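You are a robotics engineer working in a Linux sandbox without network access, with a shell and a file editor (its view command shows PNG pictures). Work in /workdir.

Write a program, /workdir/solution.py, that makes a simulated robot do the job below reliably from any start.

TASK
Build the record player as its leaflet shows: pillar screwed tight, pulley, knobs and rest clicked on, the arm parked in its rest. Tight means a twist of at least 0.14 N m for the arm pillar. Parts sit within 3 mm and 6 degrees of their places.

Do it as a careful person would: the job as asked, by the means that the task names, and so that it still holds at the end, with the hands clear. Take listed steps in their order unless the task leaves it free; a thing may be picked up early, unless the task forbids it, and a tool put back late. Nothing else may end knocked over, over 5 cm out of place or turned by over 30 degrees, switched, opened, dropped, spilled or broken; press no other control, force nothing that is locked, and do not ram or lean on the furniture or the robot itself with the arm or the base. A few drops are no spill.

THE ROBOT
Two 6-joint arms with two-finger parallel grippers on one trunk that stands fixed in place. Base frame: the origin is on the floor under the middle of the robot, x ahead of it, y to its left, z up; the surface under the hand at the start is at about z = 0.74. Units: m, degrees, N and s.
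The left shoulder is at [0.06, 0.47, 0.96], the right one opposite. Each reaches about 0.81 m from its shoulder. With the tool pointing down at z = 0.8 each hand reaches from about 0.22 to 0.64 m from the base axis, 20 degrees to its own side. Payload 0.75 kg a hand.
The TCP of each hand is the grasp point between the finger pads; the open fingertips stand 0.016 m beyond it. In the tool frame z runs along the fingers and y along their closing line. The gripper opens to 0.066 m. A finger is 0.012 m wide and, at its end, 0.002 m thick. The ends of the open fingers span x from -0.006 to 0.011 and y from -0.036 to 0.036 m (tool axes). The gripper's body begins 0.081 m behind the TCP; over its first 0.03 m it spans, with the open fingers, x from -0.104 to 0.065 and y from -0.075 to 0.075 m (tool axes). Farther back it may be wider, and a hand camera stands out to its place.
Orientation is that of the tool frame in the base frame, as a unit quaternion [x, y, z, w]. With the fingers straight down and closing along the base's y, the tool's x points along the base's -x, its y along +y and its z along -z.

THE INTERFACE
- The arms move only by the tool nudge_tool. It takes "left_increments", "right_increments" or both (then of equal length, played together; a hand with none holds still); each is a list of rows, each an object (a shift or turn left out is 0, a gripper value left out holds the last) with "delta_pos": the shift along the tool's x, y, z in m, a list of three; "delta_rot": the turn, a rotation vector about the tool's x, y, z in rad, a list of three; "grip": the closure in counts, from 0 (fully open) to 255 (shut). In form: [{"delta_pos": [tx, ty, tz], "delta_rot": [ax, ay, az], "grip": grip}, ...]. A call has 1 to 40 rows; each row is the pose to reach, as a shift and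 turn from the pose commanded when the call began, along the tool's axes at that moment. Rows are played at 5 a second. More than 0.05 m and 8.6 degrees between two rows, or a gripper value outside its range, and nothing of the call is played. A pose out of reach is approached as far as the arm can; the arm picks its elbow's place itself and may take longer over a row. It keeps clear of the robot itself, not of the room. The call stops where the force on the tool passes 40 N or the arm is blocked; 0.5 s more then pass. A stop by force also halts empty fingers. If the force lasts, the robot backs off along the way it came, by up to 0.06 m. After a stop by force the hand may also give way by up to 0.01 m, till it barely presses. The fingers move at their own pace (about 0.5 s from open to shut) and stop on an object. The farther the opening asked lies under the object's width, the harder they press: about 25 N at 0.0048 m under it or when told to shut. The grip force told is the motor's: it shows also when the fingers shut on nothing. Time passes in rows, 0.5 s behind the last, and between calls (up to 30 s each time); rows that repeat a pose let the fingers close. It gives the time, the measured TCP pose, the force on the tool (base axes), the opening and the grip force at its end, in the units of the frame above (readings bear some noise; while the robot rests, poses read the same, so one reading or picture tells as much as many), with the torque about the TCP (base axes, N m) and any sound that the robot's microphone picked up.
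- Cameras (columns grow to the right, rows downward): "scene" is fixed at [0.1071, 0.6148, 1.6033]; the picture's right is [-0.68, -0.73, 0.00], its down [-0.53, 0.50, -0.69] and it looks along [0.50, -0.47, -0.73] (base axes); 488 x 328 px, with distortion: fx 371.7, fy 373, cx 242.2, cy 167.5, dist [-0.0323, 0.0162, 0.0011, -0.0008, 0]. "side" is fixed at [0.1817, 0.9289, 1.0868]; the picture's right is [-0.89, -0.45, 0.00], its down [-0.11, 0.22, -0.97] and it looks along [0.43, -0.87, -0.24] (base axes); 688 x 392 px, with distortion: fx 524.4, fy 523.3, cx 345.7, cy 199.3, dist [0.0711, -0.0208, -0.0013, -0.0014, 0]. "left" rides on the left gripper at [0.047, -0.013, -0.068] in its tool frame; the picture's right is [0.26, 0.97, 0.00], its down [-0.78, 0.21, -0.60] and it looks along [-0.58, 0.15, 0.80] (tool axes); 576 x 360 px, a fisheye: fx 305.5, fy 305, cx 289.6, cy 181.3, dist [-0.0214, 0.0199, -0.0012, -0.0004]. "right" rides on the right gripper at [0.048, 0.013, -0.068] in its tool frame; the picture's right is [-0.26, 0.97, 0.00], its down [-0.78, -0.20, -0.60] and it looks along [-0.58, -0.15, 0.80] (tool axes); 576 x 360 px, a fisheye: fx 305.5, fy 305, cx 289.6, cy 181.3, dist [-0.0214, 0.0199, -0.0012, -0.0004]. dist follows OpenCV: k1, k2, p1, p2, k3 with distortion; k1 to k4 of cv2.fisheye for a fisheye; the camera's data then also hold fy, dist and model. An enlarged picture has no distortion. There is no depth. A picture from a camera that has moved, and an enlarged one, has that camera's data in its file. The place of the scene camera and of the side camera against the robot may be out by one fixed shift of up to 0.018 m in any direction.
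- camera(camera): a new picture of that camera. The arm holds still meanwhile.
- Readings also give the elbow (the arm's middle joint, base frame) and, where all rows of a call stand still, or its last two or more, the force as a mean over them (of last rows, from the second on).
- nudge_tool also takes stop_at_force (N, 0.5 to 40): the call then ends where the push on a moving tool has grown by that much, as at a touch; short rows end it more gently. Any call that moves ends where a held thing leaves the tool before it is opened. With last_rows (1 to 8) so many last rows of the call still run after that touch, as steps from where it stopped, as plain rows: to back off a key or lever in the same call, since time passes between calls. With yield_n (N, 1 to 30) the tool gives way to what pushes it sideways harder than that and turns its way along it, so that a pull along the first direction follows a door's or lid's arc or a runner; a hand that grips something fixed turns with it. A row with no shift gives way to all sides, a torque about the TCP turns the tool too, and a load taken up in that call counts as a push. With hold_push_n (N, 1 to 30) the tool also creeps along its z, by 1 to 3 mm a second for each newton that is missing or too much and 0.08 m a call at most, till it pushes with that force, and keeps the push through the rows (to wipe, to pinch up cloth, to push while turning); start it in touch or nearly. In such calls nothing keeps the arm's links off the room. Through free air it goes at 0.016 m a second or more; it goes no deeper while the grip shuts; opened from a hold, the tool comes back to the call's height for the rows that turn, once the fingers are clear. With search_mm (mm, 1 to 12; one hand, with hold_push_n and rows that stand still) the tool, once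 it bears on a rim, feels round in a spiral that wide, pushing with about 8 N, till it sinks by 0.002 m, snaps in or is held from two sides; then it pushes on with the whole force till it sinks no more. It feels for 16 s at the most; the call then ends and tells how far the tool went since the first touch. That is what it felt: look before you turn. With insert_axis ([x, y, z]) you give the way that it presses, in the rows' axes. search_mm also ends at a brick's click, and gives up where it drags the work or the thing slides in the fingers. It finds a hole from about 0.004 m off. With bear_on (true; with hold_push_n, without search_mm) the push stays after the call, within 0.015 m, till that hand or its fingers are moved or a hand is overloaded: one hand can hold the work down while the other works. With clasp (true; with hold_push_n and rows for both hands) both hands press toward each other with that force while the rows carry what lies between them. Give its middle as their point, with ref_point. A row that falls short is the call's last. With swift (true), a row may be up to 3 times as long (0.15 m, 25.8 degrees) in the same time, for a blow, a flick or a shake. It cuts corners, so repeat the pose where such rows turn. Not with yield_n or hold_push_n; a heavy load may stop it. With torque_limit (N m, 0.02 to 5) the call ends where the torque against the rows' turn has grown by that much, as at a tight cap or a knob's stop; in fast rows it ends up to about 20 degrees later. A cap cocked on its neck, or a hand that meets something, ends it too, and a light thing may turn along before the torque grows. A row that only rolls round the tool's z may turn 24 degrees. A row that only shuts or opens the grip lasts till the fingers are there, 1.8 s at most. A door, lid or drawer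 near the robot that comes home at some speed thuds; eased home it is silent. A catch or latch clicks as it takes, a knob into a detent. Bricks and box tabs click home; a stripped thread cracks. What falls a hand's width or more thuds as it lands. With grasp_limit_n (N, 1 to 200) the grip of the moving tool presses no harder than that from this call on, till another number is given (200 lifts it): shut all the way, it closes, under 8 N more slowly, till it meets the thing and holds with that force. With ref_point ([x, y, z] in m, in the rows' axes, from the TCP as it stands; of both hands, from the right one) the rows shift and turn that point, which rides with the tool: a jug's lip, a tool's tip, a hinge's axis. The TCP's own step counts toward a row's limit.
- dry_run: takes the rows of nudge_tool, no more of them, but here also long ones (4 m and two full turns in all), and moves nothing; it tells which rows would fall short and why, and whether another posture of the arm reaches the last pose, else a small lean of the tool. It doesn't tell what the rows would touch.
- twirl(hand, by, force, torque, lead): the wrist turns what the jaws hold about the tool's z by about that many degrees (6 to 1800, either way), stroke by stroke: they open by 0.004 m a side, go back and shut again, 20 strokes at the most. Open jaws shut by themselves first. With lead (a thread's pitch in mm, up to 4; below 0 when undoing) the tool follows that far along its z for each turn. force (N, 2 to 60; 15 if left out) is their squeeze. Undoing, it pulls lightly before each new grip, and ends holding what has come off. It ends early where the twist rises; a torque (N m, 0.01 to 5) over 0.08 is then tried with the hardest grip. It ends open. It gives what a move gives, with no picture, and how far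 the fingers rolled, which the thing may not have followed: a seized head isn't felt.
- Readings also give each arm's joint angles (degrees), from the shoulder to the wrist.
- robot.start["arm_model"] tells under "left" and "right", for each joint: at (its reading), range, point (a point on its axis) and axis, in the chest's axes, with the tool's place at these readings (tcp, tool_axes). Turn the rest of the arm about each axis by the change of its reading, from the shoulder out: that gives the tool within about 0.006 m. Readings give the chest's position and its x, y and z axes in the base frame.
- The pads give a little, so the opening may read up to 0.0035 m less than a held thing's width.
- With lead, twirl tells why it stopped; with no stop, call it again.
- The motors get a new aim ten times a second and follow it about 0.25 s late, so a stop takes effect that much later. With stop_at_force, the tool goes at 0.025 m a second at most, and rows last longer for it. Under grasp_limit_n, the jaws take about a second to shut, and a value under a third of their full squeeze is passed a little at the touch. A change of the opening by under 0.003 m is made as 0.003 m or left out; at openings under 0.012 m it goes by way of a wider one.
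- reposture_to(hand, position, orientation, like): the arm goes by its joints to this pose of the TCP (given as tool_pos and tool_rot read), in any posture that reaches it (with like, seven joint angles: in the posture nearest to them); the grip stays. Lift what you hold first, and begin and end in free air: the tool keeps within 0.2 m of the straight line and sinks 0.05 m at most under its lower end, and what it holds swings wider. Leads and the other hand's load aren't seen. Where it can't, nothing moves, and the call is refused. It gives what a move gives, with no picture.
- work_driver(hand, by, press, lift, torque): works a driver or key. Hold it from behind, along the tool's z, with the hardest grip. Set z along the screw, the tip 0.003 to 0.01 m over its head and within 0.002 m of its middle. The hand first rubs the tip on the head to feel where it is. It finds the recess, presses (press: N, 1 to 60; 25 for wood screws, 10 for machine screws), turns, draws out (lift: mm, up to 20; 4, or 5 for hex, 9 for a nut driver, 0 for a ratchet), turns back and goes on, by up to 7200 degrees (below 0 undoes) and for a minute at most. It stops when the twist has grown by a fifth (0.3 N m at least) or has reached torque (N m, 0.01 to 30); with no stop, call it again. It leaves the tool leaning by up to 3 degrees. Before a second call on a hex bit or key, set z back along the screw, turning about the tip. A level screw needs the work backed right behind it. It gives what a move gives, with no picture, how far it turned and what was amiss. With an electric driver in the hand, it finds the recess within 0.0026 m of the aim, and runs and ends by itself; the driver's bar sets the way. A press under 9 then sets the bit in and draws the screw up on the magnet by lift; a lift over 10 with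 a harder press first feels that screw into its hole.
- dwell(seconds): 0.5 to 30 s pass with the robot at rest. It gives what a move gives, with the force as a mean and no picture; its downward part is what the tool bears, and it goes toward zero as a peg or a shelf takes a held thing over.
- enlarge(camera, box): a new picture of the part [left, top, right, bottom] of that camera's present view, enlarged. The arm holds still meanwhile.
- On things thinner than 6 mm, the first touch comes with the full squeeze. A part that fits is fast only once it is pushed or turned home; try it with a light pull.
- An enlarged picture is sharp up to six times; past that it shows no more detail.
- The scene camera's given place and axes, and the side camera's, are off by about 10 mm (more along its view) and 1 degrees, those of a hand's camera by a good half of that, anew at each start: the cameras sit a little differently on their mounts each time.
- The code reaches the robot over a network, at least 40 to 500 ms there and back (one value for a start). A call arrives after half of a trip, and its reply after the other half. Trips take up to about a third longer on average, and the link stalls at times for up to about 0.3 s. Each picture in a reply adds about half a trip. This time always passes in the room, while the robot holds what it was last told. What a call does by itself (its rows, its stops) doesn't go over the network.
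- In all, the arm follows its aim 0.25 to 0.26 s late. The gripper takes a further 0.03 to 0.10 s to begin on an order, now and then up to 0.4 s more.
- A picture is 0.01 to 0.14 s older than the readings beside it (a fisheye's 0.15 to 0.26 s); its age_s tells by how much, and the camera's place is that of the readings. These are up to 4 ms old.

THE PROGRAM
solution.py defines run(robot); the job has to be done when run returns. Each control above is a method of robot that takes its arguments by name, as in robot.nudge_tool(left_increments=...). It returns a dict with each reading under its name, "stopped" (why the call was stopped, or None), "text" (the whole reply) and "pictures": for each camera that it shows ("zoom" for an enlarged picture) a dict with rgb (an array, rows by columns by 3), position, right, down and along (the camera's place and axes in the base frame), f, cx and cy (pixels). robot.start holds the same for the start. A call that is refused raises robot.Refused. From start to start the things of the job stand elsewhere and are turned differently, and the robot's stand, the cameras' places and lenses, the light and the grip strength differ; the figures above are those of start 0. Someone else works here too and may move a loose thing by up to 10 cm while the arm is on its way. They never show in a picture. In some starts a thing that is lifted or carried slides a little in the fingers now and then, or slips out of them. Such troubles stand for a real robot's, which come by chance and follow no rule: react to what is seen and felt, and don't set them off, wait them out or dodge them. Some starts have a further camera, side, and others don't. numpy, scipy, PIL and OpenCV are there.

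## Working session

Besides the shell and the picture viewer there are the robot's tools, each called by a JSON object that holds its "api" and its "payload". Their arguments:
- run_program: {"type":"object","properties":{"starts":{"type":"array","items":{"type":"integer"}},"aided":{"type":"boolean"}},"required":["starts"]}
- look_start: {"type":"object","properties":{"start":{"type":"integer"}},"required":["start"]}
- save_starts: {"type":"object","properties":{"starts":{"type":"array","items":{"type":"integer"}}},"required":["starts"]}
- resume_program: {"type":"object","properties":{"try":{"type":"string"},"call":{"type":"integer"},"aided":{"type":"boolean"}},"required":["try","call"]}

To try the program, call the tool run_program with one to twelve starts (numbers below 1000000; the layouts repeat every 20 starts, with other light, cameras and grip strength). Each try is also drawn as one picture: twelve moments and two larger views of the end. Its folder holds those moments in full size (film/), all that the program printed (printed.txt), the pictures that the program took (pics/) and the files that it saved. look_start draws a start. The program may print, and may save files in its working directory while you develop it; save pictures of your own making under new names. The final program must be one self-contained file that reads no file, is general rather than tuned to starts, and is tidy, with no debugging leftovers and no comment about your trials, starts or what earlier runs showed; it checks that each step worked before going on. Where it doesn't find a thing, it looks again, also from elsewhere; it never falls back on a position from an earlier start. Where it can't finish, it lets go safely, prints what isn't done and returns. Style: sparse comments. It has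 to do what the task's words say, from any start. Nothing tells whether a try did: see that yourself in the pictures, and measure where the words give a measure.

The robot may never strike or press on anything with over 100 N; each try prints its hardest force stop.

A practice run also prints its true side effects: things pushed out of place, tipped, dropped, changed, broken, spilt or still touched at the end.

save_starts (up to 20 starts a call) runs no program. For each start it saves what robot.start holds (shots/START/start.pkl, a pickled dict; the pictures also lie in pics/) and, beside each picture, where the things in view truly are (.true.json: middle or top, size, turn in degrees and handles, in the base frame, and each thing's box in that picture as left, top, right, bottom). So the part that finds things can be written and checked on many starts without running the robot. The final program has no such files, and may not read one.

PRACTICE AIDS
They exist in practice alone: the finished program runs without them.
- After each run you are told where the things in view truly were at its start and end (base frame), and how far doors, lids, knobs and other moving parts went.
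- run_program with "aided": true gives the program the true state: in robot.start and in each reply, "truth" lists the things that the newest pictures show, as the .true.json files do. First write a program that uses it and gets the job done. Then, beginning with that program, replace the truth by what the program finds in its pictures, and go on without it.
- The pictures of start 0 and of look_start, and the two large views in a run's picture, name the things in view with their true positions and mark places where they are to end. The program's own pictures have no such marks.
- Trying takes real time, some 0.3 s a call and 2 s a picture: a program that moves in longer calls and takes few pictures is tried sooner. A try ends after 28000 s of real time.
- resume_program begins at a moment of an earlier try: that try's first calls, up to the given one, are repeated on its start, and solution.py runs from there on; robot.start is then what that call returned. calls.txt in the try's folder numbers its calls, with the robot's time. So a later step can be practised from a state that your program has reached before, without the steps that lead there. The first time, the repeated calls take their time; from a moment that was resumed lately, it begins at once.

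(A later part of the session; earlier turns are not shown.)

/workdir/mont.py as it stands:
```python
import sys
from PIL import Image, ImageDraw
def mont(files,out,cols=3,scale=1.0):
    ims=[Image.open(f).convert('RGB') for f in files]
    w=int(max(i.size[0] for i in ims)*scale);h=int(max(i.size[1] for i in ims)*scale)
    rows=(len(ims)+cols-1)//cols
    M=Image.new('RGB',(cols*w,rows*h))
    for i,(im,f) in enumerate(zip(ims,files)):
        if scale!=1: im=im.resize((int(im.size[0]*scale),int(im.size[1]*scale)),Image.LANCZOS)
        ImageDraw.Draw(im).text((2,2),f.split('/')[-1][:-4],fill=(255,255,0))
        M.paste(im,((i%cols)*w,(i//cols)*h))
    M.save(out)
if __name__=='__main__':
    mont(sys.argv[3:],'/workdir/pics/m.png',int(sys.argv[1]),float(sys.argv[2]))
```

View /workdir/pics/m.png

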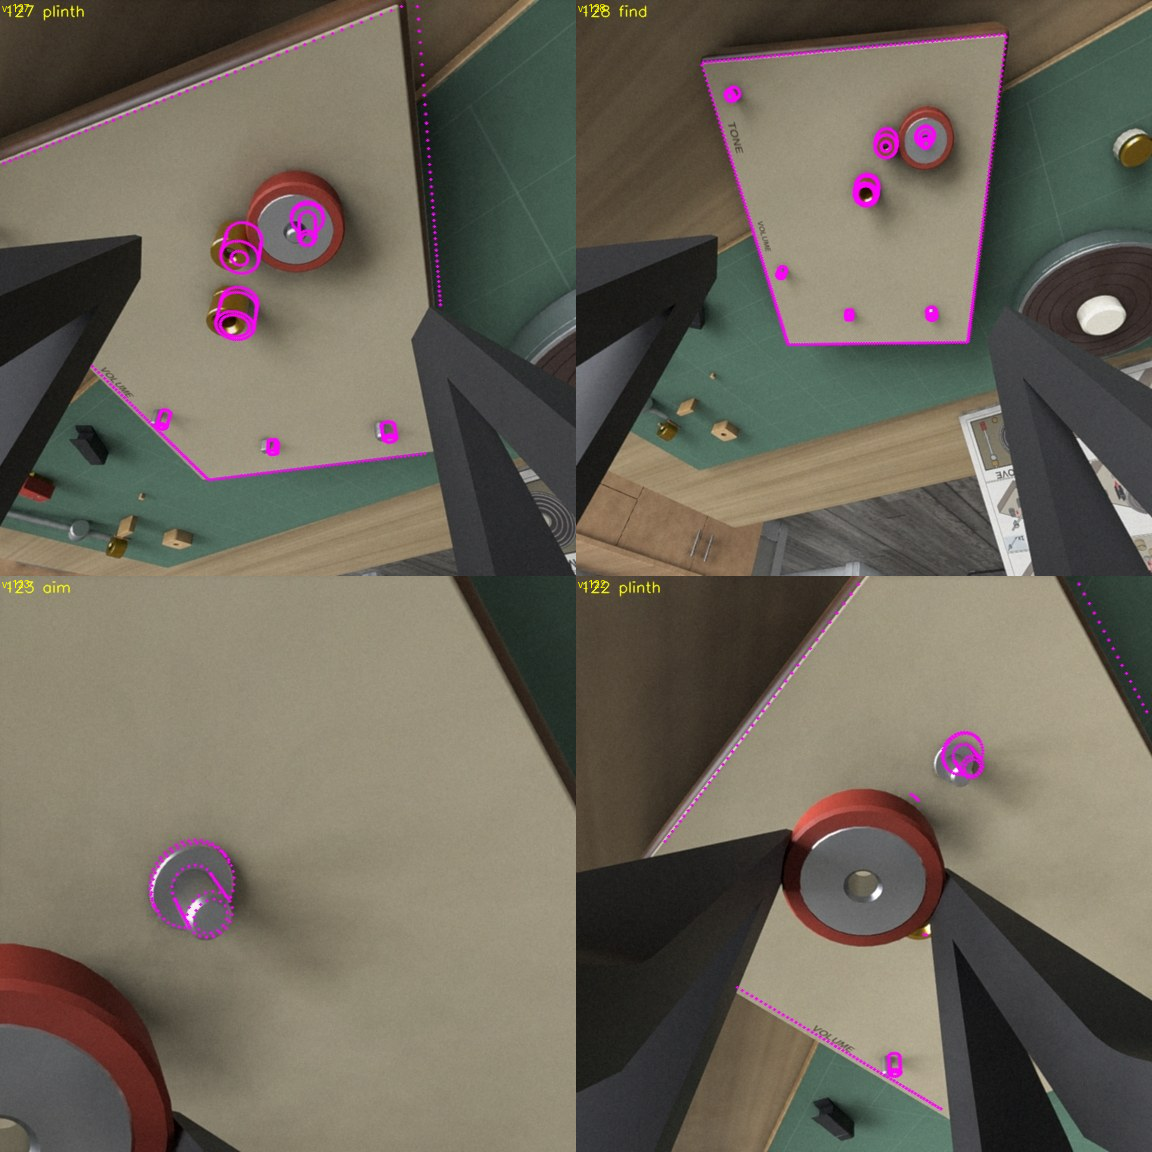

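```bash
cd /workdir && cat src/b_vision.py
```

```text
# Colours as seen from the board's green: log red/green, log blue/green, and their scatter.
HUES = {"green": (0, 0, 0.07), "wood": (0.42, -0.12, 0.07), "cream": (0.33, -0.01, 0.04), "grey": (0.26, 0.14, 0.07),
        "brown": (0.47, 0.08, 0.05), "red": (1.15, 0, 0.22), "brass": (0.45, -0.85, 0.22)}


class View:
    """A picture with its lens and the camera's pose."""

    def __init__(self, picture, pose=None):
        self.rgb = np.asarray(picture["rgb"])
        self.focal = np.array([picture["f"], picture.get("fy", picture["f"])], float)
        self.centre = np.array([picture["cx"], picture["cy"]], float)
        self.model = picture.get("model")
        self.dist = np.array(picture.get("dist", [0] * 5), float)
        u, _, v = np.linalg.svd(np.array([picture[k] for k in ("right", "down", "along")], float).T)
        self.told = frame(u @ v, picture["position"])
        self.pose = self.told if pose is None else pose
        self.blockers, self.green, self._paints = [], None, None

    def pixel(self, X):
        xy = X[..., :2]
        k = self.dist
        if self.model == "fisheye":
            r = norm(xy, axis=-1, keepdims=True) + 1e-12
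            t = np.arctan2(r, X[..., 2:])
            xy = xy / r * t * np.polyval([k[3], k[2], k[1], k[0], 1], t * t)
        else:
            xy = xy / np.maximum(X[..., 2:], 1e-4)
            if self.model:
                r2 = np.minimum((xy * xy).sum(-1, keepdims=True), 2)
                xy = xy * (1 + r2 * (k[0] + r2 * k[1]))
        return xy * self.focal + self.centre

    def project(self, points):
        return self.pixel((np.asarray(points) - self.pose[:3, 3]) @ self.pose[:3, :3])

    def ray(self, uv):
        """The line of sight through a pixel of a picture without distortion."""
        return self.pose[:3, :3] @ unit(np.r_[(uv - self.centre) / self.focal, 1])

    def inside(self, uv, margin=2):
        h, w = self.rgb.shape[:2]
        return (uv[..., 0] > margin) & (uv[..., 0] < w - 1 - margin) & (uv[..., 1] > margin) & (uv[..., 1] < h - 1 - margin)

    @functools.lru_cache(14)
    def tones(self, blur):
        r, g, b = cv2.split(np.log(cv2.GaussianBlur(self.rgb.astype(np.float32), (0, 0), 0.6) + 20))
        return cv2.GaussianBlur(np.dstack([0.5 * (r + g + b), 1.3 * (r - g), 1.3 * (b - g)]), (0, 0), np.sqrt(blur ** 2 - 0.36))

    @functools.lru_cache(3)
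    def grain(self, blur):
        """The direction of the edges near each pixel, as a vector at twice their angle."""
        gy, gx = np.gradient(self.tones(1.0), axis=(0, 1))
        xx, yy, xy = (gx * gx).sum(2), (gy * gy).sum(2), (gx * gy).sum(2)
        field = np.dstack([xx - yy, 2 * xy]) / (xx + yy + 0.04 ** 2)[..., None]
        return cv2.GaussianBlur(field, (0, 0), blur) * np.hypot(1, blur / 1.6)

    def hues(self):
        """For each pixel: the logs of red over green, of blue over green, and of green."""
        r, g, b = cv2.split(np.log(cv2.GaussianBlur(self.rgb.astype(np.float32), (0, 0), 1) + 4))
        return np.dstack([r - g, b - g, g])

    def paints(self):
        """For each paint, how much each pixel shows it (0 to 255); "open" is where nothing known is in the way."""
        if self._paints is None:
            hues = self.hues() - self.green.astype(np.float32)
            odds = {name: np.exp(-((hues[..., 0] - a) ** 2 + (hues[..., 1] - b) ** 2) / (2 * s * s)) / s for name, (a, b, s) in HUES.items()}
            total = sum(odds.values()) + 1e-3
            maps = {name: odd / total for name, odd in odds.items()}
            dark, glare = np.clip(-(hues[..., 2] + 0.15) / 0.4, 0, 1), np.clip((self.rgb[..., 0] - np.float32(205)) / 25, 0, 1)
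            maps.update(cream=maps["cream"] + maps["grey"] * glare, black=maps["grey"] * dark, pale=maps["grey"] * (1 - dark), open=np.ones_like(dark))
            self._paints = {name: np.uint8(255 * m) for name, m in maps.items()}
            self.block(self.blockers)
        return self._paints

    def block(self, blockers):
        """Note things (solid, pose, margin) that hide what lies behind them."""
        if blockers is not self.blockers:
            self.blockers = self.blockers + blockers
        if self._paints is not None:
            free = self._paints["open"].copy()
            for solid, pose, _ in blockers:
                corners = apply(inv(self.pose) @ pose, solid.corners)
                ahead, behind = corners[corners[:, 2] > 0.01, None], corners[corners[:, 2] <= 0.01]
                if solid.paint not in ("brown", "cream") and len(ahead):
                    cuts = ahead + (behind - ahead) * (ahead[..., 2:] - 0.01) / (ahead - behind)[..., 2:]
                    outline = cv2.convexHull(self.pixel(np.vstack([ahead[:, 0], cuts.reshape(-1, 3)])).clip(-3e4, 3e4).astype(np.int32))
                    cv2.fillConvexPoly(free, outline, 0)
                    cv2.polylines(free, [outline], True, 0, 3 if solid.paint else 13)
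            self._paints = {name: m & free for name, m in self._paints.items()}

    def only(self, paint):
        """The same view with nothing but one paint in it."""
        view = copy.copy(self)
        view.rgb = np.dstack([20 + self.paints()[paint] // 6] * 3)
        return view


def sample(image, uv, border=cv2.BORDER_REPLICATE):
    flat = uv.reshape(len(uv), -1, 2).astype(np.float32)
    out = cv2.remap(image, flat[..., 0], flat[..., 1], cv2.INTER_LINEAR, borderMode=border)
    return out.reshape(uv.shape[:-1] + image.shape[2:])


class Solid:
    """A convex body."""

    def __init__(self, corners, paint=None):
        hull = ConvexHull(corners)
        self.corners = np.asarray(corners)[hull.vertices]
        self.planes = hull.equations[np.unique(np.round(hull.equations, 5), axis=0, return_index=True)[1]]
        self.paint = paint

    def hides(self, eye, points, grow=-0.12 * MM):
        n, d = self.planes[:, :3], self.planes[:, 3] - grow
        start, slope = n @ eye + d, (points - eye) @ n.T
        t = -start / np.where(np.abs(slope) < 1e-12, 1e-12, slope)
        enter = np.where(slope < 0, t, 0).max(1)
        return np.maximum(enter, 0) < np.where(slope >= 0, t, 1).min(1).clip(max=1)

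    def gap(self, points):
        return (points @ self.planes[:, :3].T + self.planes[:, 3]).max(-1)


class Shape:
    """A rigid thing as convex solids and the edges that show on it; built in mm."""

    def __init__(self, pitch=1.5):
        self.pitch = pitch
        self.solids, self.limbs = [], []
        self.points, self.tangents = np.zeros((0, 3)), np.zeros((0, 3))
        self.facing = np.zeros((0, 3))

    def _edge(self, points, tangents, at, facing=(0, 0, 0)):
        at = np.eye(4) if at is None else at
        self.points = np.vstack([self.points, apply(at, points) * MM])
        self.tangents = np.vstack([self.tangents, tangents @ at[:3, :3].T])
        self.facing = np.vstack([self.facing, np.broadcast_to(facing, points.shape) @ at[:3, :3].T])

    def line(self, a, b, at=None, pitch=None, facing=(0, 0, 0)):
        a, b = np.array(a, float), np.array(b, float)
        n = max(2, int(norm(b - a) / (pitch or self.pitch) + 0.37))
        t = (np.arange(n)[:, None] + 0.5) / n
        self._edge(a + t * (b - a), np.tile(unit(b - a), (n, 1)), at, facing)

    def outline(self, corners, at=None, pitch=None):
        for a, b in zip(corners, np.roll(corners, 1, 0)):
            self.line(a, b, at, pitch)

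    def ring(self, r, z, at=None, facing=0, pitch=None):
        n = max(14, int(2 * np.pi * r / (pitch or self.pitch)))
        a = (np.arange(n) + 0.5) * 2 * np.pi / n
        c, s = np.cos(a), np.sin(a)
        self._edge(np.c_[r * c, r * s, z + 0 * a], np.c_[-s, c, 0 * a], at, (0, 0, facing))

    def lathe(self, profile, paint, at=None, rings=None, pitch=None):
        """A convex body of revolution through the (radius, height) points."""
        at = np.eye(4) if at is None else at
        a = np.arange(24) * np.pi / 12
        self.solids.append(Solid(apply(at, np.vstack([np.c_[r * np.cos(a), r * np.sin(a), z + 0 * a] for r, z in profile])) * MM, paint))
        for i in range(len(profile)) if rings is None else rings:
            self.ring(*profile[i], at, pitch=pitch)
        for (r0, z0), (r1, z1) in zip(profile, profile[1:]):
            n = int(abs(z1 - z0) / (pitch or self.pitch) + 0.37)
            if n > 1:
                t = (np.arange(n) + 0.5) / n
                self.limbs.append((frame(at[:3, :3], at[:3, 3] * MM), (r0 + t * (r1 - r0)) * MM, (z0 + t * (z1 - z0)) * MM))

    def block(self, x, y, z, paint, at=None, edges=True, pitch=None):
        corners = np.array(list(itertools.product(x, y, z)), float)
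        self.solids.append(Solid(apply(np.eye(4) if at is None else at, corners) * MM, paint))
        for i, j in itertools.combinations(range(8), 2):
            if edges and i ^ j in (1, 2, 4):
                self.line(corners[i], corners[j], at, pitch)

    def add(self, other, pose):
        """Join another shape, placed at a pose in m."""
        R = pose[:3, :3]
        self.points = np.vstack([self.points, apply(pose, other.points)])
        self.tangents = np.vstack([self.tangents, other.tangents @ R.T])
        self.facing = np.vstack([self.facing, other.facing @ R.T])
        self.solids += [Solid(apply(pose, s.corners), s.paint) for s in other.solids]
        self.limbs += [(pose @ at, r, z) for at, r, z in other.limbs]
        return self

    def around(self, point, radius):
        """The same thing with only its edges near a point."""
        s, keep = copy.copy(self), norm(self.points - point, axis=1) < radius
        s.points, s.tangents, s.facing = self.points[keep], self.tangents[keep], self.facing[keep]
        s.limbs = [(at, r[k], z[k]) for at, r, z in self.limbs for k in [norm(apply(at, np.outer(z, EZ)) - point, axis=1) < radius]]
        return s

    @property
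    def corners(self):
        return np.vstack([s.corners for s in self.solids])

    def edges(self, eye):
        """Edge samples and their tangents for an eye at this place, and which of them face it."""
        points, tangents = [self.points], [self.tangents]
        for at, r, z in self.limbs:
            e = (eye - at[:3, 3]) @ at[:3, :3]
            half = np.arccos(np.clip(r / (np.hypot(e[0], e[1]) + 1e-9), 0, 1))
            for a in (np.arctan2(e[1], e[0]) + half, np.arctan2(e[1], e[0]) - half):
                points.append(apply(at, np.c_[r * np.cos(a), r * np.sin(a), z]))
                tangents.append(np.where(half[:, None] > 0, at[:3, 2], 0))
        points = np.vstack(points)
        front = np.ones(len(points), bool)
        front[:len(self.points)] = ((eye - self.points) * self.facing).sum(1) >= 0
        return points, np.vstack(tangents), front


def visible_edges(view, shape, pose):
    """Indices, places, pixels and picture normals of the edge samples that show in a view."""
    to_camera = inv(view.pose) @ pose
    eye = inv(to_camera)[:3, 3]
    points, tangents, front = shape.edges(eye)
    X = apply(to_camera, points)
    uv = view.pixel(X)
    keep = np.flatnonzero(front & view.inside(uv, 3) & (X[:, 2] > 0.01) & (norm(np.cross(unit(points - eye), tangents), axis=1) > 0.15))
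    for solid in shape.solids:
        keep = keep[~solid.hides(eye, points[keep])]
    for solid, place, grow in view.blockers:
        to_solid = inv(place) @ pose
        keep = keep[~solid.hides(apply(to_solid, eye), apply(to_solid, points[keep]), grow)]
    along = unit(view.pixel(apply(to_camera, points[keep] + 1e-5 * tangents[keep])) - uv[keep])
    return keep, points[keep], uv[keep], np.c_[-along[:, 1], along[:, 0]]


def find_edges(view, uv, normals, reach, first=False):
    """For each sample, the offset along its normal to the likeliest (or first) picture edge, and that edge's strength."""
    stride = max(0.5, reach / 12)
    offsets = np.arange(-reach * 1.6, reach * 1.6 + 1e-6, stride)
    image = view.tones(0.8 if reach < 9 else 1.6 if reach < 20 else 3.0)
    sideways = np.c_[normals[:, 1], -normals[:, 0]][:, None] * max(1.5, reach / 6)
    spots = uv[:, None] + offsets[None, :, None] * normals[:, None]
    slope = np.gradient(sum(sample(image, spots + k * sideways) for k in (-1, 0, 1)) / 3, axis=1)
    strength = norm(slope, axis=2) / stride * (1 if reach < 9 else 1.5 if reach < 20 else 2.4)
    a, b, c = strength[:, :-2], strength[:, 1:-1], strength[:, 2:]
    merit = ((b >= a) & (b > c)) * b ** 2 / (b ** 2 + 0.05 ** 2)
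    merit *= np.exp(-5 * (np.cumsum(merit ** 2, axis=1) - merit ** 2) if first else -(offsets[1:-1] / reach) ** 2)
    rows, best = np.arange(len(uv)), merit.argmax(1)
    a, b, c = a[rows, best], b[rows, best], c[rows, best]
    fine = np.clip(0.5 * (a - c) / np.minimum(a - 2 * b + c, -1e-9), -0.5, 0.5)
    return offsets[1:-1][best] + fine * stride, (merit.max(1) > 0) * b ** 2 / (b ** 2 + 0.035 ** 2)


def edge_jacobian(view, pose, points, uv, normals):
    to_camera = inv(view.pose) @ pose
    X = apply(to_camera, points)
    shift = np.stack([((view.pixel(X + 1e-6 * axis) - uv) * normals).sum(1) / 1e-6 for axis in to_camera[:3, :3].T], 1)
    return np.c_[shift, np.cross(points, shift)]


def scan(view, shape, pose, shifts, blur):
    """How well the shape's edges lie on the picture's, for each of many shifts of its pose."""
    _, points, _, n = visible_edges(view, shape, pose)
    if len(points) < 8:
        return np.zeros(len(shifts))
    every = max(1, len(points) // 90)
    points, n = points[::every], n[::every]
    found = sample(view.grain(blur), view.project(apply(pose, points)[None] + shifts[:, None]), cv2.BORDER_CONSTANT)
    return (found * np.c_[n[:, 0] ** 2 - n[:, 1] ** 2, 2 * n[:, 0] * n[:, 1]]).sum(2).mean(1)


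def grid(reach, pitch, axes=(EX, EY)):
    ticks = np.arange(-round(reach / pitch), round(reach / pitch) + 1) * pitch
    return np.array(list(itertools.product(ticks, repeat=len(axes)))) @ np.array(axes)


def refine(views, shape, pose, reaches=(9, 6, 4, 3, 2), doubt=(0.05, 20), first=False, anchor=None):
    """Fit a shape's edges to the pictures', straying from the anchor by about doubt (m, degrees). Gives the pose and the share of edges met.
    Each of several pictures may slip a little, as the arm's readings are not exact."""
    anchor, slips = pose if anchor is None else anchor, np.zeros((len(views), 2))
    scales = np.array([view.focal[0] / norm(pose[:3, 3] - view.pose[:3, 3]) for view in views])
    prior = np.r_[np.broadcast_to(doubt[0], 3), np.radians(np.broadcast_to(doubt[1], 3)), np.repeat(scales, 2) * (0.6 * MM if len(views) > 1 else 1e-6)] ** -2.0
    for reach in reaches:
        found = []
        for k, view in enumerate(views):
            _, points, uv, normals = visible_edges(view, shape, pose)
            if len(points):
                grain = 0.1 * MM * view.focal[0] / norm(apply(pose, points) - view.pose[:3, 3], axis=1)
                worth = min(1, 40 / len(points)) / (grain ** 2 + (0.25 * reach) ** 2)
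                J = np.c_[edge_jacobian(view, pose, points, uv, normals), np.kron(np.eye(len(views))[k], normals)]
                found.append((*find_edges(view, uv + slips[k], normals, reach, first), worth, J))
        if not found:
            return pose, 0.0
        offsets, strength, worth, J = (np.concatenate(x) for x in zip(*found))
        x, pull = np.zeros(len(prior)), prior * np.r_[offset(pose, anchor), -slips.ravel()]
        for _ in range(5):
            weights = strength * worth / (1 + ((offsets - J @ x) / (0.35 * reach)) ** 2) ** 2
            x = np.linalg.solve(J.T @ (J * weights[:, None]) + np.diag(prior), J.T @ (weights * offsets) + pull)
        pose, slips = step(pose, x), slips + x[6:].reshape(-1, 2)
    return pose, float(np.mean(strength * np.exp(-((offsets - J @ x) / max(1, reach / 2)) ** 2 / 2)))


def search(view, shape, pose, doubt):
    """The pose shifted across the line of sight to where the shape shows best."""
    ray = pose[:3, 3] - view.pose[:3, 3]
    across = swing(view.pose[:3, 2], ray) @ view.pose[:3, :2]
    pixel = norm(ray) / view.focal[0]
    blur = 3 if doubt / pixel < 70 else 6
    shifts = grid(doubt, blur * pixel, across.T)
    score = scan(view, shape, pose, shifts, blur) * (1 - 0.15 * (norm(shifts, axis=1) / doubt) ** 2)
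    return shifted(pose, shifts[score.argmax()])


def crossing(views, points, fallback, doubt):
    """The point nearest the lines of sight to these points, kept within about a doubt of the fallback."""
    across = [np.eye(3) - np.outer(ray, ray) for ray in (unit(p - view.pose[:3, 3]) for view, p in zip(views, points))]
    weight = (0.3 * MM / doubt) ** 2
    return np.linalg.solve(sum(across) + weight * np.eye(3), sum(Q @ p for Q, p in zip(across, points)) + weight * fallback)


def settle(views, shape, pose, doubt, degrees):
    """Fit a shape that is within 2 or 3 mm of its place. Gives the pose and the share of edges met."""
    pixel = np.mean([norm(pose[:3, 3] - view.pose[:3, 3]) / view.focal[0] for view in views])
    return refine(views, shape, pose, np.clip(np.array((2.6, 2.2, 1.8, 1.4, 1.1, 0.9, 0.7)) * MM / pixel, (5, 4.5, 4, 3, 3, 2.5, 2), 14), (doubt, degrees))


def track(views, shape, pose, point, doubt, degrees):
    """Find a shape again in close pictures, within a doubt of where a point of it is expected."""
    expected = apply(pose, point)
    seen = [apply(settle([view], shape, search(view, shape, pose, doubt), 0.002, degrees)[0], point) for view in views]
    fits = [settle(views, shape, start, doubt / 3, degrees) for start in (pose, shifted(pose, crossing(views, seen, expected, doubt / 3) - expected))]
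    return max(fits, key=lambda fit: fit[1] - 0.05 * (norm(apply(fit[0], point) - expected) / doubt) ** 2)


def on_level(eye, points, level):
    """Where the lines of sight through these points meet a level."""
    return eye + (points - eye) * (level - eye[2]) / (points[..., 2:] - eye[2])


def chart(view, paints, centre, half, cell):
    """The paints of a picture, laid on a level square round a point."""
    x, y = np.meshgrid(*[np.arange(-half, half + 1) * cell] * 2)
    uv = view.project(centre + np.dstack([x, y, 0 * x]))
    return {paint: sample(view.paints()[paint], uv, cv2.BORDER_CONSTANT) / np.float32(255) for paint in paints}


def match(view, shape, poses, centre, reach):
    """Slide each pose of a shape levelly to where its paints lie best on the picture's. Gives the overlaps and the shifts."""
    eye, corners = view.pose[:3, 3], shape.corners
    extent = np.abs(on_level(eye, corners @ np.swapaxes(poses[:, :3, :3], 1, 2) + poses[:, None, :3, 3], centre[2]) - centre).max()
    cell = np.sqrt(extent * 0.04 * MM)
    half, slide = int(extent / cell) + 5, int(reach / cell)
    own = list({solid.paint for solid in shape.solids})
    maps = chart(view, {"open", "grey", "red", "brass", *own}, centre, half + slide, cell)
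    busy = np.dstack([maps["open"], np.minimum(sum(maps[paint] for paint in maps if paint != "open"), 1)])
    scores, shifts = [], []
    for pose in poses:
        label = np.zeros((2 * half + 1,) * 2, np.uint8)
        for points, paint in sorted(((apply(pose, s.corners), s.paint) for s in shape.solids), key=lambda s: s[0][:, 2].mean() - 0.15 * norm(s[0].mean(0) - eye)):
            cells = (on_level(eye, points, centre[2]) - centre)[:, :2] / cell + half
            cv2.fillConvexPoly(label, cv2.convexHull(np.round(cells * 16).astype(np.int32)), own.index(paint) + 1, cv2.LINE_8, 4)
        inside = (label > 0).astype(np.float32)
        ring = cv2.dilate(inside, np.ones((9, 9))) - inside
        common = sum(cv2.matchTemplate(maps[paint], np.float32(label == k + 1), cv2.TM_CCORR) for k, paint in enumerate(own))
        overlap = 1.15 * common / (cv2.matchTemplate(busy, np.dstack([inside, ring]), cv2.TM_CCORR) + 0.15 * inside.sum())
        row, column = np.unravel_index(overlap.argmax(), overlap.shape)
        scores.append(overlap[row, column])
        shifts.append((cell * (column - slide), cell * (row - slide), 0))
    return np.array(scores), np.array(shifts)
```

```bash
cd /workdir && cat src/d_arm.py; cat dev/p1.py | head -70
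```

```text
UPPER_ARM, FOREARM, HAND, ELBOW_SET = 0.30589, 0.29993, 0.19982, 11.31
FULL_OPENING = 0.066
TIP = np.array([3.6, 0, 16]) * MM
STIFFNESS = np.array([75, 310, 300, 48, 80, 20])
WIDE = (118, 0, 458, 310)
OPEN_HAND = np.vstack([finger_cloud(FULL_OPENING), body_cloud(FULL_OPENING)])
DOWN = np.diag([-1.0, 1.0, -1.0])


def spin(axis, degrees):
    """Rotations about a base axis (1 for y, 2 for z), for any array of angles."""
    c, s = np.cos(np.radians(degrees)), np.sin(np.radians(degrees))
    i, j = (2, 0) if axis == 1 else (0, 1)
    R = np.zeros(np.shape(degrees) + (3, 3))
    R[..., axis, axis], R[..., i, i], R[..., j, j], R[..., i, j], R[..., j, i] = 1, c, c, -s, s
    return R


def tool_pose(shoulder, q):
    q = np.asarray(q, float)
    waist = spin(2, q[..., 0])
    forearm = waist @ spin(1, q[..., 1] + q[..., 2])
    M = np.zeros(q.shape[:-1] + (4, 4))
    M[..., :3, :3] = forearm @ spin(2, q[..., 3]) @ spin(1, q[..., 4]) @ spin(2, q[..., 5])
    M[..., :3, 3] = shoulder + UPPER_ARM * (waist @ spin(1, q[..., 1] + ELBOW_SET))[..., 2] + FOREARM * forearm[..., 2] + HAND * M[..., :3, 2]
    M[..., 3, 3] = 1
    return M


def joint_angles(shoulder, M):
    """The joint angles with the elbow up and the forearm rolled least, and the wrist's distance from the shoulder."""
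    w = M[..., :3, 3] - HAND * M[..., :3, 2] - shoulder
    d = norm(w, axis=-1)
    waist = np.degrees(np.arctan2(w[..., 1], w[..., 0]))
    slope = np.degrees(np.arccos(w[..., 2] / d))
    upper, fore = (slope + sign * np.degrees(np.arccos(np.clip((a * a + d * d - b * b) / (2 * a * d), -1, 1)))
                   for sign, a, b in ((-1, UPPER_ARM, FOREARM), (1, FOREARM, UPPER_ARM)))
    Q = np.swapaxes(spin(2, waist) @ spin(1, fore), -1, -2) @ M[..., :3, :3]
    s = np.where(Q[..., 0, 2] < 0, -1, 1)
    wrist = np.degrees([np.arctan2(s * Q[..., 1, 2], s * Q[..., 0, 2]), s * np.arccos(np.clip(Q[..., 2, 2], -1, 1)), np.arctan2(s * Q[..., 2, 1], -s * Q[..., 2, 0])])
    return np.stack([waist, upper - ELBOW_SET, fore - upper + ELBOW_SET, *wrist], -1), d


def jacobian(shoulder, q, point):
    """How a point of the tool shifts and the tool turns for each radian of each joint."""
    here, there = tool_pose(shoulder, q), tool_pose(shoulder, q + np.degrees(1e-6) * np.eye(6))
    return np.array([np.r_[apply(M, point) - apply(here, point), rotvec(M[:3, :3] @ here[:3, :3].T)] for M in there]).T / 1e-6


def backlash(q):
    """How far each joint's command may stray before friction lets it follow, in degrees."""
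    return np.array([0.1, 0.5 + 0.011 * np.clip(q[1], 0, 45), 0.24, 0.1, 0.15, 0.1])


def straight(A, B, stride=0.03, degrees=7.0):
    distance, turned = apart(A, B)
    n = int(max(1, np.ceil(distance / stride), np.ceil(turned / degrees)))
    r = rotvec(A[:3, :3].T @ B[:3, :3])
    return [frame(A[:3, :3] @ rot(r * i / n), A[:3, 3] + (B[:3, 3] - A[:3, 3]) * i / n) for i in range(1, n + 1)]


class Arm:
    """One arm with its camera. Poses are true ones: the joints' offsets and the camera's seat are taken out."""

    def __init__(self, robot, side, readings):
        self.robot, self.side, self.readings = robot, side, readings
        self.sign = 1 if side == "left" else -1
        self.shoulder = np.array([0.06, 0.47 * self.sign, 0.96])
        self.lens = View(robot.start["pictures"][side])
        self.offsets = np.zeros(6)
        self.seat_error = np.zeros(6)
        self.seats = [inv(self.read()) @ self.lens.told]
        self.command, self.slack, self.sag = self.read(), np.zeros(6), np.zeros(6)
        self.heard, self.green = "", None
        self.load, self.held, self.pinch = None, None, FULL_OPENING

    def __getitem__(self, key):
        return np.array(self.readings[f"{self.side}_{key}"])

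    def read(self):
        return frame(Rotation.from_quat(self["tool_rot"]).as_matrix(), self["tool_pos"])

    def angles(self, read):
        return joint_angles(self.shoulder, read)[0]

    def correction(self, read, offsets=None):
        q = self.angles(read)
        return tool_pose(self.shoulder, q + (self.offsets if offsets is None else offsets)) @ inv(tool_pose(self.shoulder, q))

    def true(self, read):
        return self.correction(read) @ read

    def as_read(self, pose):
        return self.correction(pose, -self.offsets) @ pose

    @property
    def pose(self):
        return self.true(self.read())

    @property
    def mount(self):
        seats = np.array(self.seats)
        return step(frame(Rotation.from_matrix(seats[:, :3, :3]).mean().as_matrix(), seats[:, :3, 3].mean(0)), self.seat_error)

    def cloud(self):
        """Points on the hand and what it holds."""
        if self.load is None:
            return OPEN_HAND
        return np.vstack([finger_cloud(self.pinch), body_cloud(self.pinch), apply(self.held, self.load.part.cloud)])

    def joints(self, poses):
        q, stretch = joint_angles(self.shoulder, poses)
        return q - self.offsets, stretch

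    def strain(self, poses):
        """A cost for how near its limits the arm is at these poses; infinite beyond them."""
        q, stretch = self.joints(poses)
        room = np.stack([(0.6 - stretch) / 0.025, (stretch - 0.17) / 0.05, (67 - q[..., 1]) / 8, (75 - np.abs(q[..., 3])) / 25,
                         (121 - q[..., 4]) / 10, (q[..., 4] - 12) / 12, (166 - np.abs(q[..., 5])) / 15, (100 - np.abs(q[..., 0])) / 10])
        return np.where((room > 0).all(0), ((1 - room.clip(0, 1)) ** 2).sum(0), np.inf)

    def call(self, control, **options):
        reply = getattr(self.robot, control)(**options)
        self.readings.update(reply)
        self.heard += " ".join(line for line in reply["text"].splitlines() if line.startswith("heard"))
        return reply

    def play(self, commands, grip=None, **options):
        """Run rows to these poses as the motors read them; tell why they stopped, if they did."""
        for i in range(0, len(commands), 40):
            moves = [inv(self.command) @ M for M in commands[i:i + 40]]
            rows = [{"delta_pos": D[:3, 3].tolist(), "delta_rot": rotvec(D[:3, :3]).tolist()} for D in moves]
            if grip is not None:
                rows[0]["grip"] = int(np.clip(round(255 * (1 - grip / FULL_OPENING)), 0, 255))
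            stopped = self.call("nudge_tool", **{f"{self.side}_increments": rows}, **options)["stopped"]
            path = self.angles(np.array([self.command] + commands[i:i + 40]))
            for q, change in zip(path[1:], np.diff(path, axis=0)):
                self.slack = np.clip(self.slack + change, -backlash(q), backlash(q))
            self.command = self.read() if stopped else self.command @ moves[-1]
            if stopped:
                return stopped
        return None

    def correct(self, pose, point=TIP, within=0.3 * MM):
        """One step that takes a point of the tool to where it is at a pose, allowing for the joints' friction."""
        read, goal = self.read(), self.as_read(pose)
        scale, q = np.repeat((1 / within, 1 / 0.015), 3), self.angles(read)
        miss = scale * np.r_[apply(goal, point) - apply(read, point), rotvec(goal[:3, :3] @ read[:3, :3].T)]
        J = scale[:, None] * jacobian(self.shoulder, q, point) * np.radians(1)
        change = np.linalg.solve(J.T @ J + np.diag((0.5 + 1.5 * backlash(q)) ** 2), J.T @ miss)
        change += 0.7 * np.tanh(np.abs(change) / 0.1) ** 2 * (backlash(q) * np.sign(change) - self.slack)
        return self.play(straight(self.command, tool_pose(self.shoulder, self.angles(self.command) + change.clip(-6, 6)), 0.008, 3))

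    def miss(self, pose, point=TIP):
        return apply(pose, point) - apply(self.pose, point)

    def feed(self, pose, way, point=TIP, slow=0.0, stride=2 * MM):
        """Creep up to a pose along a way, keeping to that line, in short strides over the last slow stretch; tell whether it got there."""
        pushes = []
        for _ in range(int(slow / stride) + 14):
            left = self.miss(pose, point) @ way
            if left < 0.7 * MM and pushes:
                return True
            asked = left if left < 1.4 * stride else np.clip(0.5 * (left - slow), stride, 0.015)
            if self.correct(shifted(pose, -way * (left - asked)), point):
                return False
            pushes.append(-self["force"] @ way)
            L('     feed',mm(self.miss(pose,point)@way),'side',mm(norm(np.cross(self.miss(pose,point),way))),'F %.1f'%pushes[-1],self.robot.n) #dbg
            if left - self.miss(pose, point) @ way > 0.6 * asked and pushes[-1] < np.median(pushes) + 2:
                self.tare()
            elif pushes[-1] > max(np.median(pushes[:3]), 0) + 4:
                return False
        return False

    def tare(self):
        """Note how far the joints hang from their command in free air."""
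        self.sag = (self.sag + self.angles(self.command) - self.angles(self.read()) - self.slack).clip(-3, 3) / 2

    def bearing(self, q, lead, force, point):
        """The command under which the joints, leading their friction by so much, are at q with a point of the tool bearing on something."""
        load = np.degrees(jacobian(self.shoulder, q, point)[:3].T @ force / STIFFNESS)
        return tool_pose(self.shoulder, q + self.sag + lead + load)

    def bear(self, pose, way, force, point=TIP, stir=0.0):
        """Push along a way from a pose; with stir, feel round in circles of that width meanwhile."""
        def command(d):
            q, onward = (self.angles(self.as_read(shifted(pose, d * stir + k * (way + d)))) for k in (0, 3 * MM))
            return self.bearing(q, 0.8 * backlash(q) * np.tanh((onward - q) / 0.1), (way + 0.4 * d) * force, point)

        across = swing(EZ, way if way[2] > 0 else -way)
        commands = straight(self.command, command(np.zeros(3)), 0.005, 3)
        commands += [command(across @ (np.cos(t), np.sin(t), 0) * min(t / 9, (18 - t) / 4, 1)) for t in (range(1, 19) if stir else ())]
        return self.play(commands + commands[-1:])

    def follow(self, poses, force=(0, 0, 0), point=TIP, **options):
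        """Go along a path of near poses, bearing on something with a force."""
        commands, lead, last = [self.command], self.slack, self.angles(self.read())
        for q in self.angles(np.array([self.as_read(pose) for pose in poses])):
            lead, last = np.clip(lead + 8 * (q - last), -0.8 * backlash(q), 0.8 * backlash(q)), q
            commands += straight(commands[-1], self.bearing(q, lead, force, point), 0.045, 8.4)
        return self.play(commands[1:] + commands[-1:] * 2, **options)

    def relax(self):
        return self.bear(self.pose, np.zeros(3), 0)

    def grip(self, opening, **options):
        self.play([self.command], opening, **options)
        return float(self["width"])

    def sweep(self, A, B):
        """Poses between A and B with the joints turning evenly."""
        a, b = (self.angles(self.as_read(M)) + self.offsets for M in (A, B))
        fine = tool_pose(self.shoulder, np.linspace(a, b, 41))
        lengths = np.array([apart(M, N) for M, N in zip(fine, fine[1:])]).max(0) * 40
        return list(tool_pose(self.shoulder, np.linspace(a, b, int(max(lengths / (0.028, 6.8))) + 2)))

    def view(self, box=None):
        if box is None:
            picture = self.robot.camera(camera=self.side)["pictures"][self.side]
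        else:
            picture = self.robot.enlarge(camera=self.side, box=[int(round(b)) for b in box])["pictures"]["zoom"]
        view = View(picture)
        view.arm, view.read, view.width = self, self.read(), float(self["width"])
        self.seats.append(inv(view.read) @ view.told)
        return self.place(view)

    def place(self, view):
        """Give a picture of this hand its true pose, and the fingers as things in the way."""
        view.pose = step(self.correction(view.read) @ view.told, self.seat_error)
        view.tool = view.pose @ inv(self.mount)
        view.blockers, view.green, view._paints = [], self.green, None
        view.block([(solid, view.tool, 0.5 * MM) for solid in finger_solids(view.width if self.load is None else self.pinch)])
        return view

    def sees(self, points, opening=FULL_OPENING, box=WIDE):
        """Which of these points, in the tool's frame, show past the fingers and the load."""
        uv, eye = self.lens.pixel(apply(inv(self.mount), points)), self.mount[:3, 3]
        seen = ((uv > box[:2]) & (uv < box[2:])).all(-1)
        solids = [(s, np.eye(4)) for s in finger_solids(opening)] + ([(s, self.held) for s in self.load.part.shape.solids] if self.load else [])
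        for solid, place in solids:
            seen[seen] = ~solid.hides(apply(inv(place), eye), apply(inv(place), points[seen]), 1.5 * MM)
        return seen

    def zoom(self, point, radius):
        """An enlarged picture of what lies within a radius of a point."""
        X = apply(inv(self.pose @ self.mount), point)
        size = np.array(self.lens.rgb.shape[1::-1])
        half = np.clip(self.lens.focal[0] * np.arctan2(radius, norm(X)), size[0] / 12, size[1] / 2 - 1)
        middle = np.clip(self.lens.pixel(X), half, size - half)
        return self.view([*(middle - half), *(middle + half)])
exec(open('/workdir/dev/lab.py').read())
NAMES={'motor pulley':PULLEY,'idler wheel':IDLER,'control knob':KNOB,'turntable platter':PLATTER,'arm pillar':PILLAR,'arm rest':REST,'tone arm':TONE_ARM,'balance weight':WEIGHT,'pickup head':HEAD}
class Fake:
    def __init__(s): s.start=pickle.load(open('/workdir/shots/0/start.pkl','rb'))
def seed(b,n):
    b.things=[]; b.board=None
    for t in layout(n):
        if t['name']=='player plinth': b.plinth=frame(turn(EZ,t['yaw']),(*t['centre'][:2],PLATE))
        if t['name']=='green work board': b.board=frame(turn(EZ,t['yaw']),(*t['centre'][:2],BOARD_TOP))
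        if t['name'] in NAMES:
            p=NAMES[t['name']]; R=turn(EZ,t['yaw'])@turn(EY if p is TONE_ARM and t['tilt']>45 else EX,t['tilt'])
            b.things.append(Thing(p,frame(R,t['centre']-R@p.middle)))
    if b.board is None: b.board=frame(turn(EZ,-90),(*([t for t in b.things if t.part is WEIGHT][0].middle[:2]+(-0.03,0.35)),BOARD_TOP))
def bench():
    r=Fake(); R=dict(r.start); return Bench([Arm(r,k,R) for k in('left','right')])
if __name__=='__main__':
    b=bench(); print([(p.name,len(p.grasps)) for p in PARTS]); out=[]
    def L(*a): out.append(' '.join(map(str,a[2:])))
    for n in map(int,sys.argv[1:]):
        seed(b,n); print('---',n)
        for part,seat in STEPS:
            t=[t for t in b.things if t.part is part and t.seat is None][0]; out.clear(); t0=time.process_time()
            try:
                for i in range(5):
                    m=b.plan(t,b.host(part)@seat); t.pose=m.end
                    if m.final: break
            except Trouble as e: out.append(str(e))
            t.pose=b.host(part)@seat; t.seat=inv(b.plinth)@t.pose; print(part.name,'%.0fs'%(time.process_time()-t0),' | '.join(out))
```

```bash
cd /workdir && cat > seg.sh <<'EOF'
#!/bin/bash
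# seg.sh run start fromcall tocall
grep -vE "^     feed|^(left|right) [0-9] met|^  File|^    +[~^a-z]|Traceback|^  push|^ion" runs/$1_start$2/log.txt | sed -E 's/np.float32\(([0-9.]+)\)/\1/g; s/ +/ /g; s/\[ /[/g; s/ \]/]/g; s/stopped in row ([0-9]+) \([a-z]+ hand\): (.{22})[^;]*;[a-z ]* one/STOP r\1 \2/; s/ cpu [0-9]+ mem [0-9]+//' | cut -c1-150 | awk -v a=$3 -v b=$4 '/^== CK/{for(i=1;i<NF;i++) if($i=="call") c=$(i+1)} c>=a{print} c>=b{exit}'
EOF
chmod +x seg.sh; ./seg.sh 031 143 323 620
```

```text
== CK STEP 3 knob call 323 t 580
locate platter 0.86 [-3.2 -0.9 -0.2] [-0.1 0.2 -0.] [67, 68]
plan platter left goal cost 0.1 1.5 0.0 w38/46 tilt 15 15
pregrasp met 0.83 [-0.5 -0.6 -0.] [-0.1 -0.2 0.] 69
at grasp True [2.4 -0.1 1.5] [-0.2 -0.8 0.1]
held met 0.81 [-0.6 -0.8 0.3] [-0.3 -0.3 0.4] w 0.0372 70
== CK picked call 341 t 609
held met 0.78 [-0.1 -0. 0.1] [-0. -0.1 0.] w 0.0372 71
plinth met 0.00 [-0. 0. 0.] [0. -0. 0.] [72]
aim met 0.54 [1.8 -0.4 0.9] [-0.1 1.9 0.8] [-0. 0. -0.] [73, 74]
!! TROUBLE 4 the place for the platter does not show call 348 src/k_fit.py", line 40, in aim
== CK trouble call 348 t 615
find plinth met 0.75 [-0. 0.4 0.9] [0.1 -0.1 0.2] 75
locate platter 0.86 [0.9 0.9 0.2] [-1.6 -0.9 -0.] [76, 77]
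plan platter left goal cost 0.1 1.5 0.0 w38/46 tilt 15 15
pregrasp met 0.80 [0.4 0.7 0.3] [0.1 0.2 -0.] 78
at grasp True [0.5 -0.8 -0.4] [0.2 -0.6 -0.1]
held met 0.82 [-0.2 -0.8 0.4] [-0.4 -0.5 0.1] w 0.0372 79
== CK picked call 381 t 668
held met 0.79 [0.1 -0.1 -0.2] [0.1 0.1 -0.] w 0.0372 80
plinth met 0.00 [0. 0. 0.] [0. -0. -0.] [81]
aim met 0.55 [0.8 0.2 1.] [-0.4 0.7 1.] [0. -0. -0.] [82, 83]
!! TROUBLE 4 the place for the platter does not show call 388 src/k_fit.py", line 40, in aim
== CK trouble call 388 t 674
find plinth met 0.15 [110.7 3.1 -6.3] [1.3 0.6 0.1] 84
find plinth met 0.45 [0.7 1.6 -1.5] [0. 0.1 -0.1] 85
find plinth met 0.32 [22.6 -19.7 17.1] [2. -0.1 -0.5] 86
find plinth met 0.10 [115.2 -33.4 1.3] [3.5 0.1 -17.2] 87
find plinth met 0.65 [1. -0. -0.8] [0.1 -0.2 -0.] 88
locate platter 0.83 [4.4 -11.5 -8.2] [-13.8 -8.4 17.6] [89, 90]
plan platter left goal cost 0.1 1.5 0.0 w38/46 tilt 21 15
pregrasp met 0.76 [-0.7 -0.2 0.2] [-0.1 -0.1 0.] 91
at grasp True [0.1 -0.5 -0.1] [-0.2 -0.6 0.2]
held met 0.81 [0.1 -0.8 0.4] [-0.2 0.1 -0.1] w 0.0367 92
== CK picked call 420 t 730
held met 0.79 [0.1 -0.1 -0.2] [0.1 0. -0.] w 0.0367 93
plinth met 0.00 [-0.3 -0.4 -0.8] [-0.1 0.1 -0.] [94]
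aim met 0.53 [0.8 1. 1.7] [-1.1 0.5 1.8] [0. -0. -0.] [95, 96]
!! TROUBLE 4 the place for the platter does not show call 427 src/k_fit.py", line 40, in aim
== CK trouble call 427 t 736
find plinth met 0.15 [90.9 1.5 -0.8] [-0.5 0.8 0.2] 97
find plinth met 0.53 [-0.7 -0.7 0.6] [0.1 0.3 0.1] 98
locate platter 0.84 [-2.7 -1.8 -3.9] [-15.3 -10.2 -0.5] [99, 100]
plan platter left goal cost 0.1 1.4 0.0 w38/46 tilt 12 15
pregrasp met 0.81 [0.2 0.2 0.2] [0.2 0.3 -0.] 101
at grasp True [1.2 2.3 1.4] [0.1 0.3 -0.2]
held met 0.80 [-1.1 -0.9 0.4] [-0.4 -0.4 0.3] w 0.0374 102
== CK picked call 461 t 796
held met 0.79 [-0.1 -0. 0.1] [-0. -0.2 0.] w 0.0374 103
plinth met 0.00 [-0. 0. 0.] [0. 0. -0.] [104]
aim met 0.51 [1.5 -0.3 0.9] [-0.1 1.6 0.9] [-0. 0. 0.] [105, 106]
!! TROUBLE 4 the place for the platter does not show call 468 src/k_fit.py", line 40, in aim
== CK trouble call 468 t 804
find plinth met 0.15 [92.7 4.4 -6.8] [1.5 0.6 0.1] 107
find plinth met 0.51 [0.1 0.5 0.5] [0. -0.1 -0.1] 108
find plinth met 0.38 [-5.3 -21.4 22.8] [0.1 -0.1 -0.5] 109
find plinth met 0.08 [84.2 -18.8 19.5] [0.2 -9.5 -10.7] 110
find plinth met 0.71 [0.2 0.1 -0.3] [-0.1 -0.2 0.1] 111
brown [('tter', 0.52, 2)]
red [('head', 0.77, 2)]
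 found pickup head [693.5 -157.4 759.1] tilt 6 0.77 112
brass [('ight', 0.81, 2)]
 found balance weight [593.4 -393.9 753.2] tilt 95 0.81 113
black [('rest', 0.73, 2), ('llar', 0.69, 2), ('rest', 0.62, 2), ('llar', 0.43, 2)]
 found arm rest [577.7 -254.4 752.9] tilt 88 0.73 114
 found pillar [619.6 -285.8 758.5] tilt 2 0.69 115
grey [(' arm', 0.82, 2), (' arm', 0.59, 1), (' arm', 0.49, 1), (' arm', 0.43, 1), (' arm', 0.42, 2), (' arm', 0.41, 2)]
 found tone arm [455.9 -365.2 756.8] tilt 9 0.82 116
locate arm rest 0.76 [-1.4 0.3 -0.4] [0.9 2.1 1.] [117, 118]
locate pillar 0.77 [-2.2 -0.7 4.1] [0.6 -2.4 -0.] [119, 120]
locate tone arm 0.75 [0.1 -0.3 -0.1] [0. -0.3 0.] [121, 122]
brown [('tter', 0.53, 2)]
brown [('tter', 0.53, 2)]
brown [('tter', 0.53, 2), ('tter', 0.52, 1)]
brown [('tter', 0.59, 2), ('tter', 0.52, 1)]
 found platter [475.2 73.1 815.2] tilt 7 0.59 123
locate platter 0.83 [-0.1 -6. 1.6] [-15.1 -1. 0.3] [124, 125]
locate platter 0.83 [0.1 0. 0.1] [-0. -0. -0.] [126, 127]
plan platter left goal cost 0.1 1.5 0.0 w38/46 tilt 11 15
pregrasp met 0.80 [0.2 -0.2 -0.1] [0.3 -0.1 0.] 128
at grasp True [-0.2 0.7 0.5] [0.7 -0.1 0.1]
held met 0.80 [-1.4 -0.9 0.1] [-0.8 -0.1 -0.] w 0.0374 129
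== CK picked call 590 t 1072
held met 0.80 [-0.1 -0. 0.1] [0. -0.1 -0.] w 0.0374 130
plinth met 0.00 [-0.1 -0.3 -0.6] [-0.1 0.1 -0.] [131]
aim met 0.53 [1.5 0.2 1.5] [-0.6 1.4 1.5] [0. -0. -0.] [132, 133]
!! TROUBLE 4 the place for the platter does not show call 597 src/k_fit.py", line 40, in aim
== CK trouble call 597 t 1079
find plinth met 0.17 [46.1 4.3 -6.5] [1.9 0.7 -0.1] 134
find plinth met 0.63 [0.1 0.9 -0.6] [0.4 -0.1 -0.1] 135
locate platter 0.49 [-7.8 -39.3 -18.4] [2.8 18.7 177.5] [136, 137]
!! TROUBLE 4 the platter is no longer there call 614 _eyes.py", line 233, in locate
== CK trouble call 614 t 1114
find plinth met 0.17 [47.5 2. -1.6] [-0.2 0.8 0.1] 138
find plinth met 0.62 [0.3 0.7 -0.3] [0.4 -0.1 0.2] 139
brown [('tter', 0.51, 2)]
brown [('tter', 0.51, 2)]
brown [('tter', 0.57, 2)]
 found platter [482.4 99.5 783.6] tilt 6 0.57 140
locate platter 0.52 [1.1 -6.4 2.] [-11.5 0.9 0.] [141, 142]
brown [('tter', 0.57, 2)]
brown [('tter', 0.57, 2)]
 found platter [482.4 99.5 783.6] tilt 6 0.57 143
locate platter 0.46 [-0.9 -0.5 0.] [-0. -0.3 0.] [144, 145]
brown [('tter', 0.57, 2)]
brown [('tter', 0.54, 2)]
 found platter [483.6 109.5 801.8] tilt 1 0.54 146
locate platter 0.52 [-0.1 -3.4 -1.] [-5.5 -0.5 -0.] [147, 148]
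brown [('tter', 0.54, 2)]
brown [('tter', 0.52, 2)]
brown [('tter', 0.5, 2)]
brown [('tter', 0.5, 2)]
brown [('tter', 0.5, 2)]
locate platter 0.11 [-3.5 -2.2 -0.6] [-6. 10. 0.2] [149, 150]
!! TROUBLE 4 the platter is no longer there call 739 _eyes.py", line 233, in locate
== CK trouble call 739 t 1398
```

```bash
cd /workdir && R=runs/031_start143; python mont.py 3 0.66 $R/v_072.jpg $R/v_073.jpg $R/v_074.jpg $R/v_075.jpg $R/v_084.jpg $R/v_089.jpg $R/v_134.jpg $R/v_136.jpg $R/v_147.jpg
```

```text
(no output)
```

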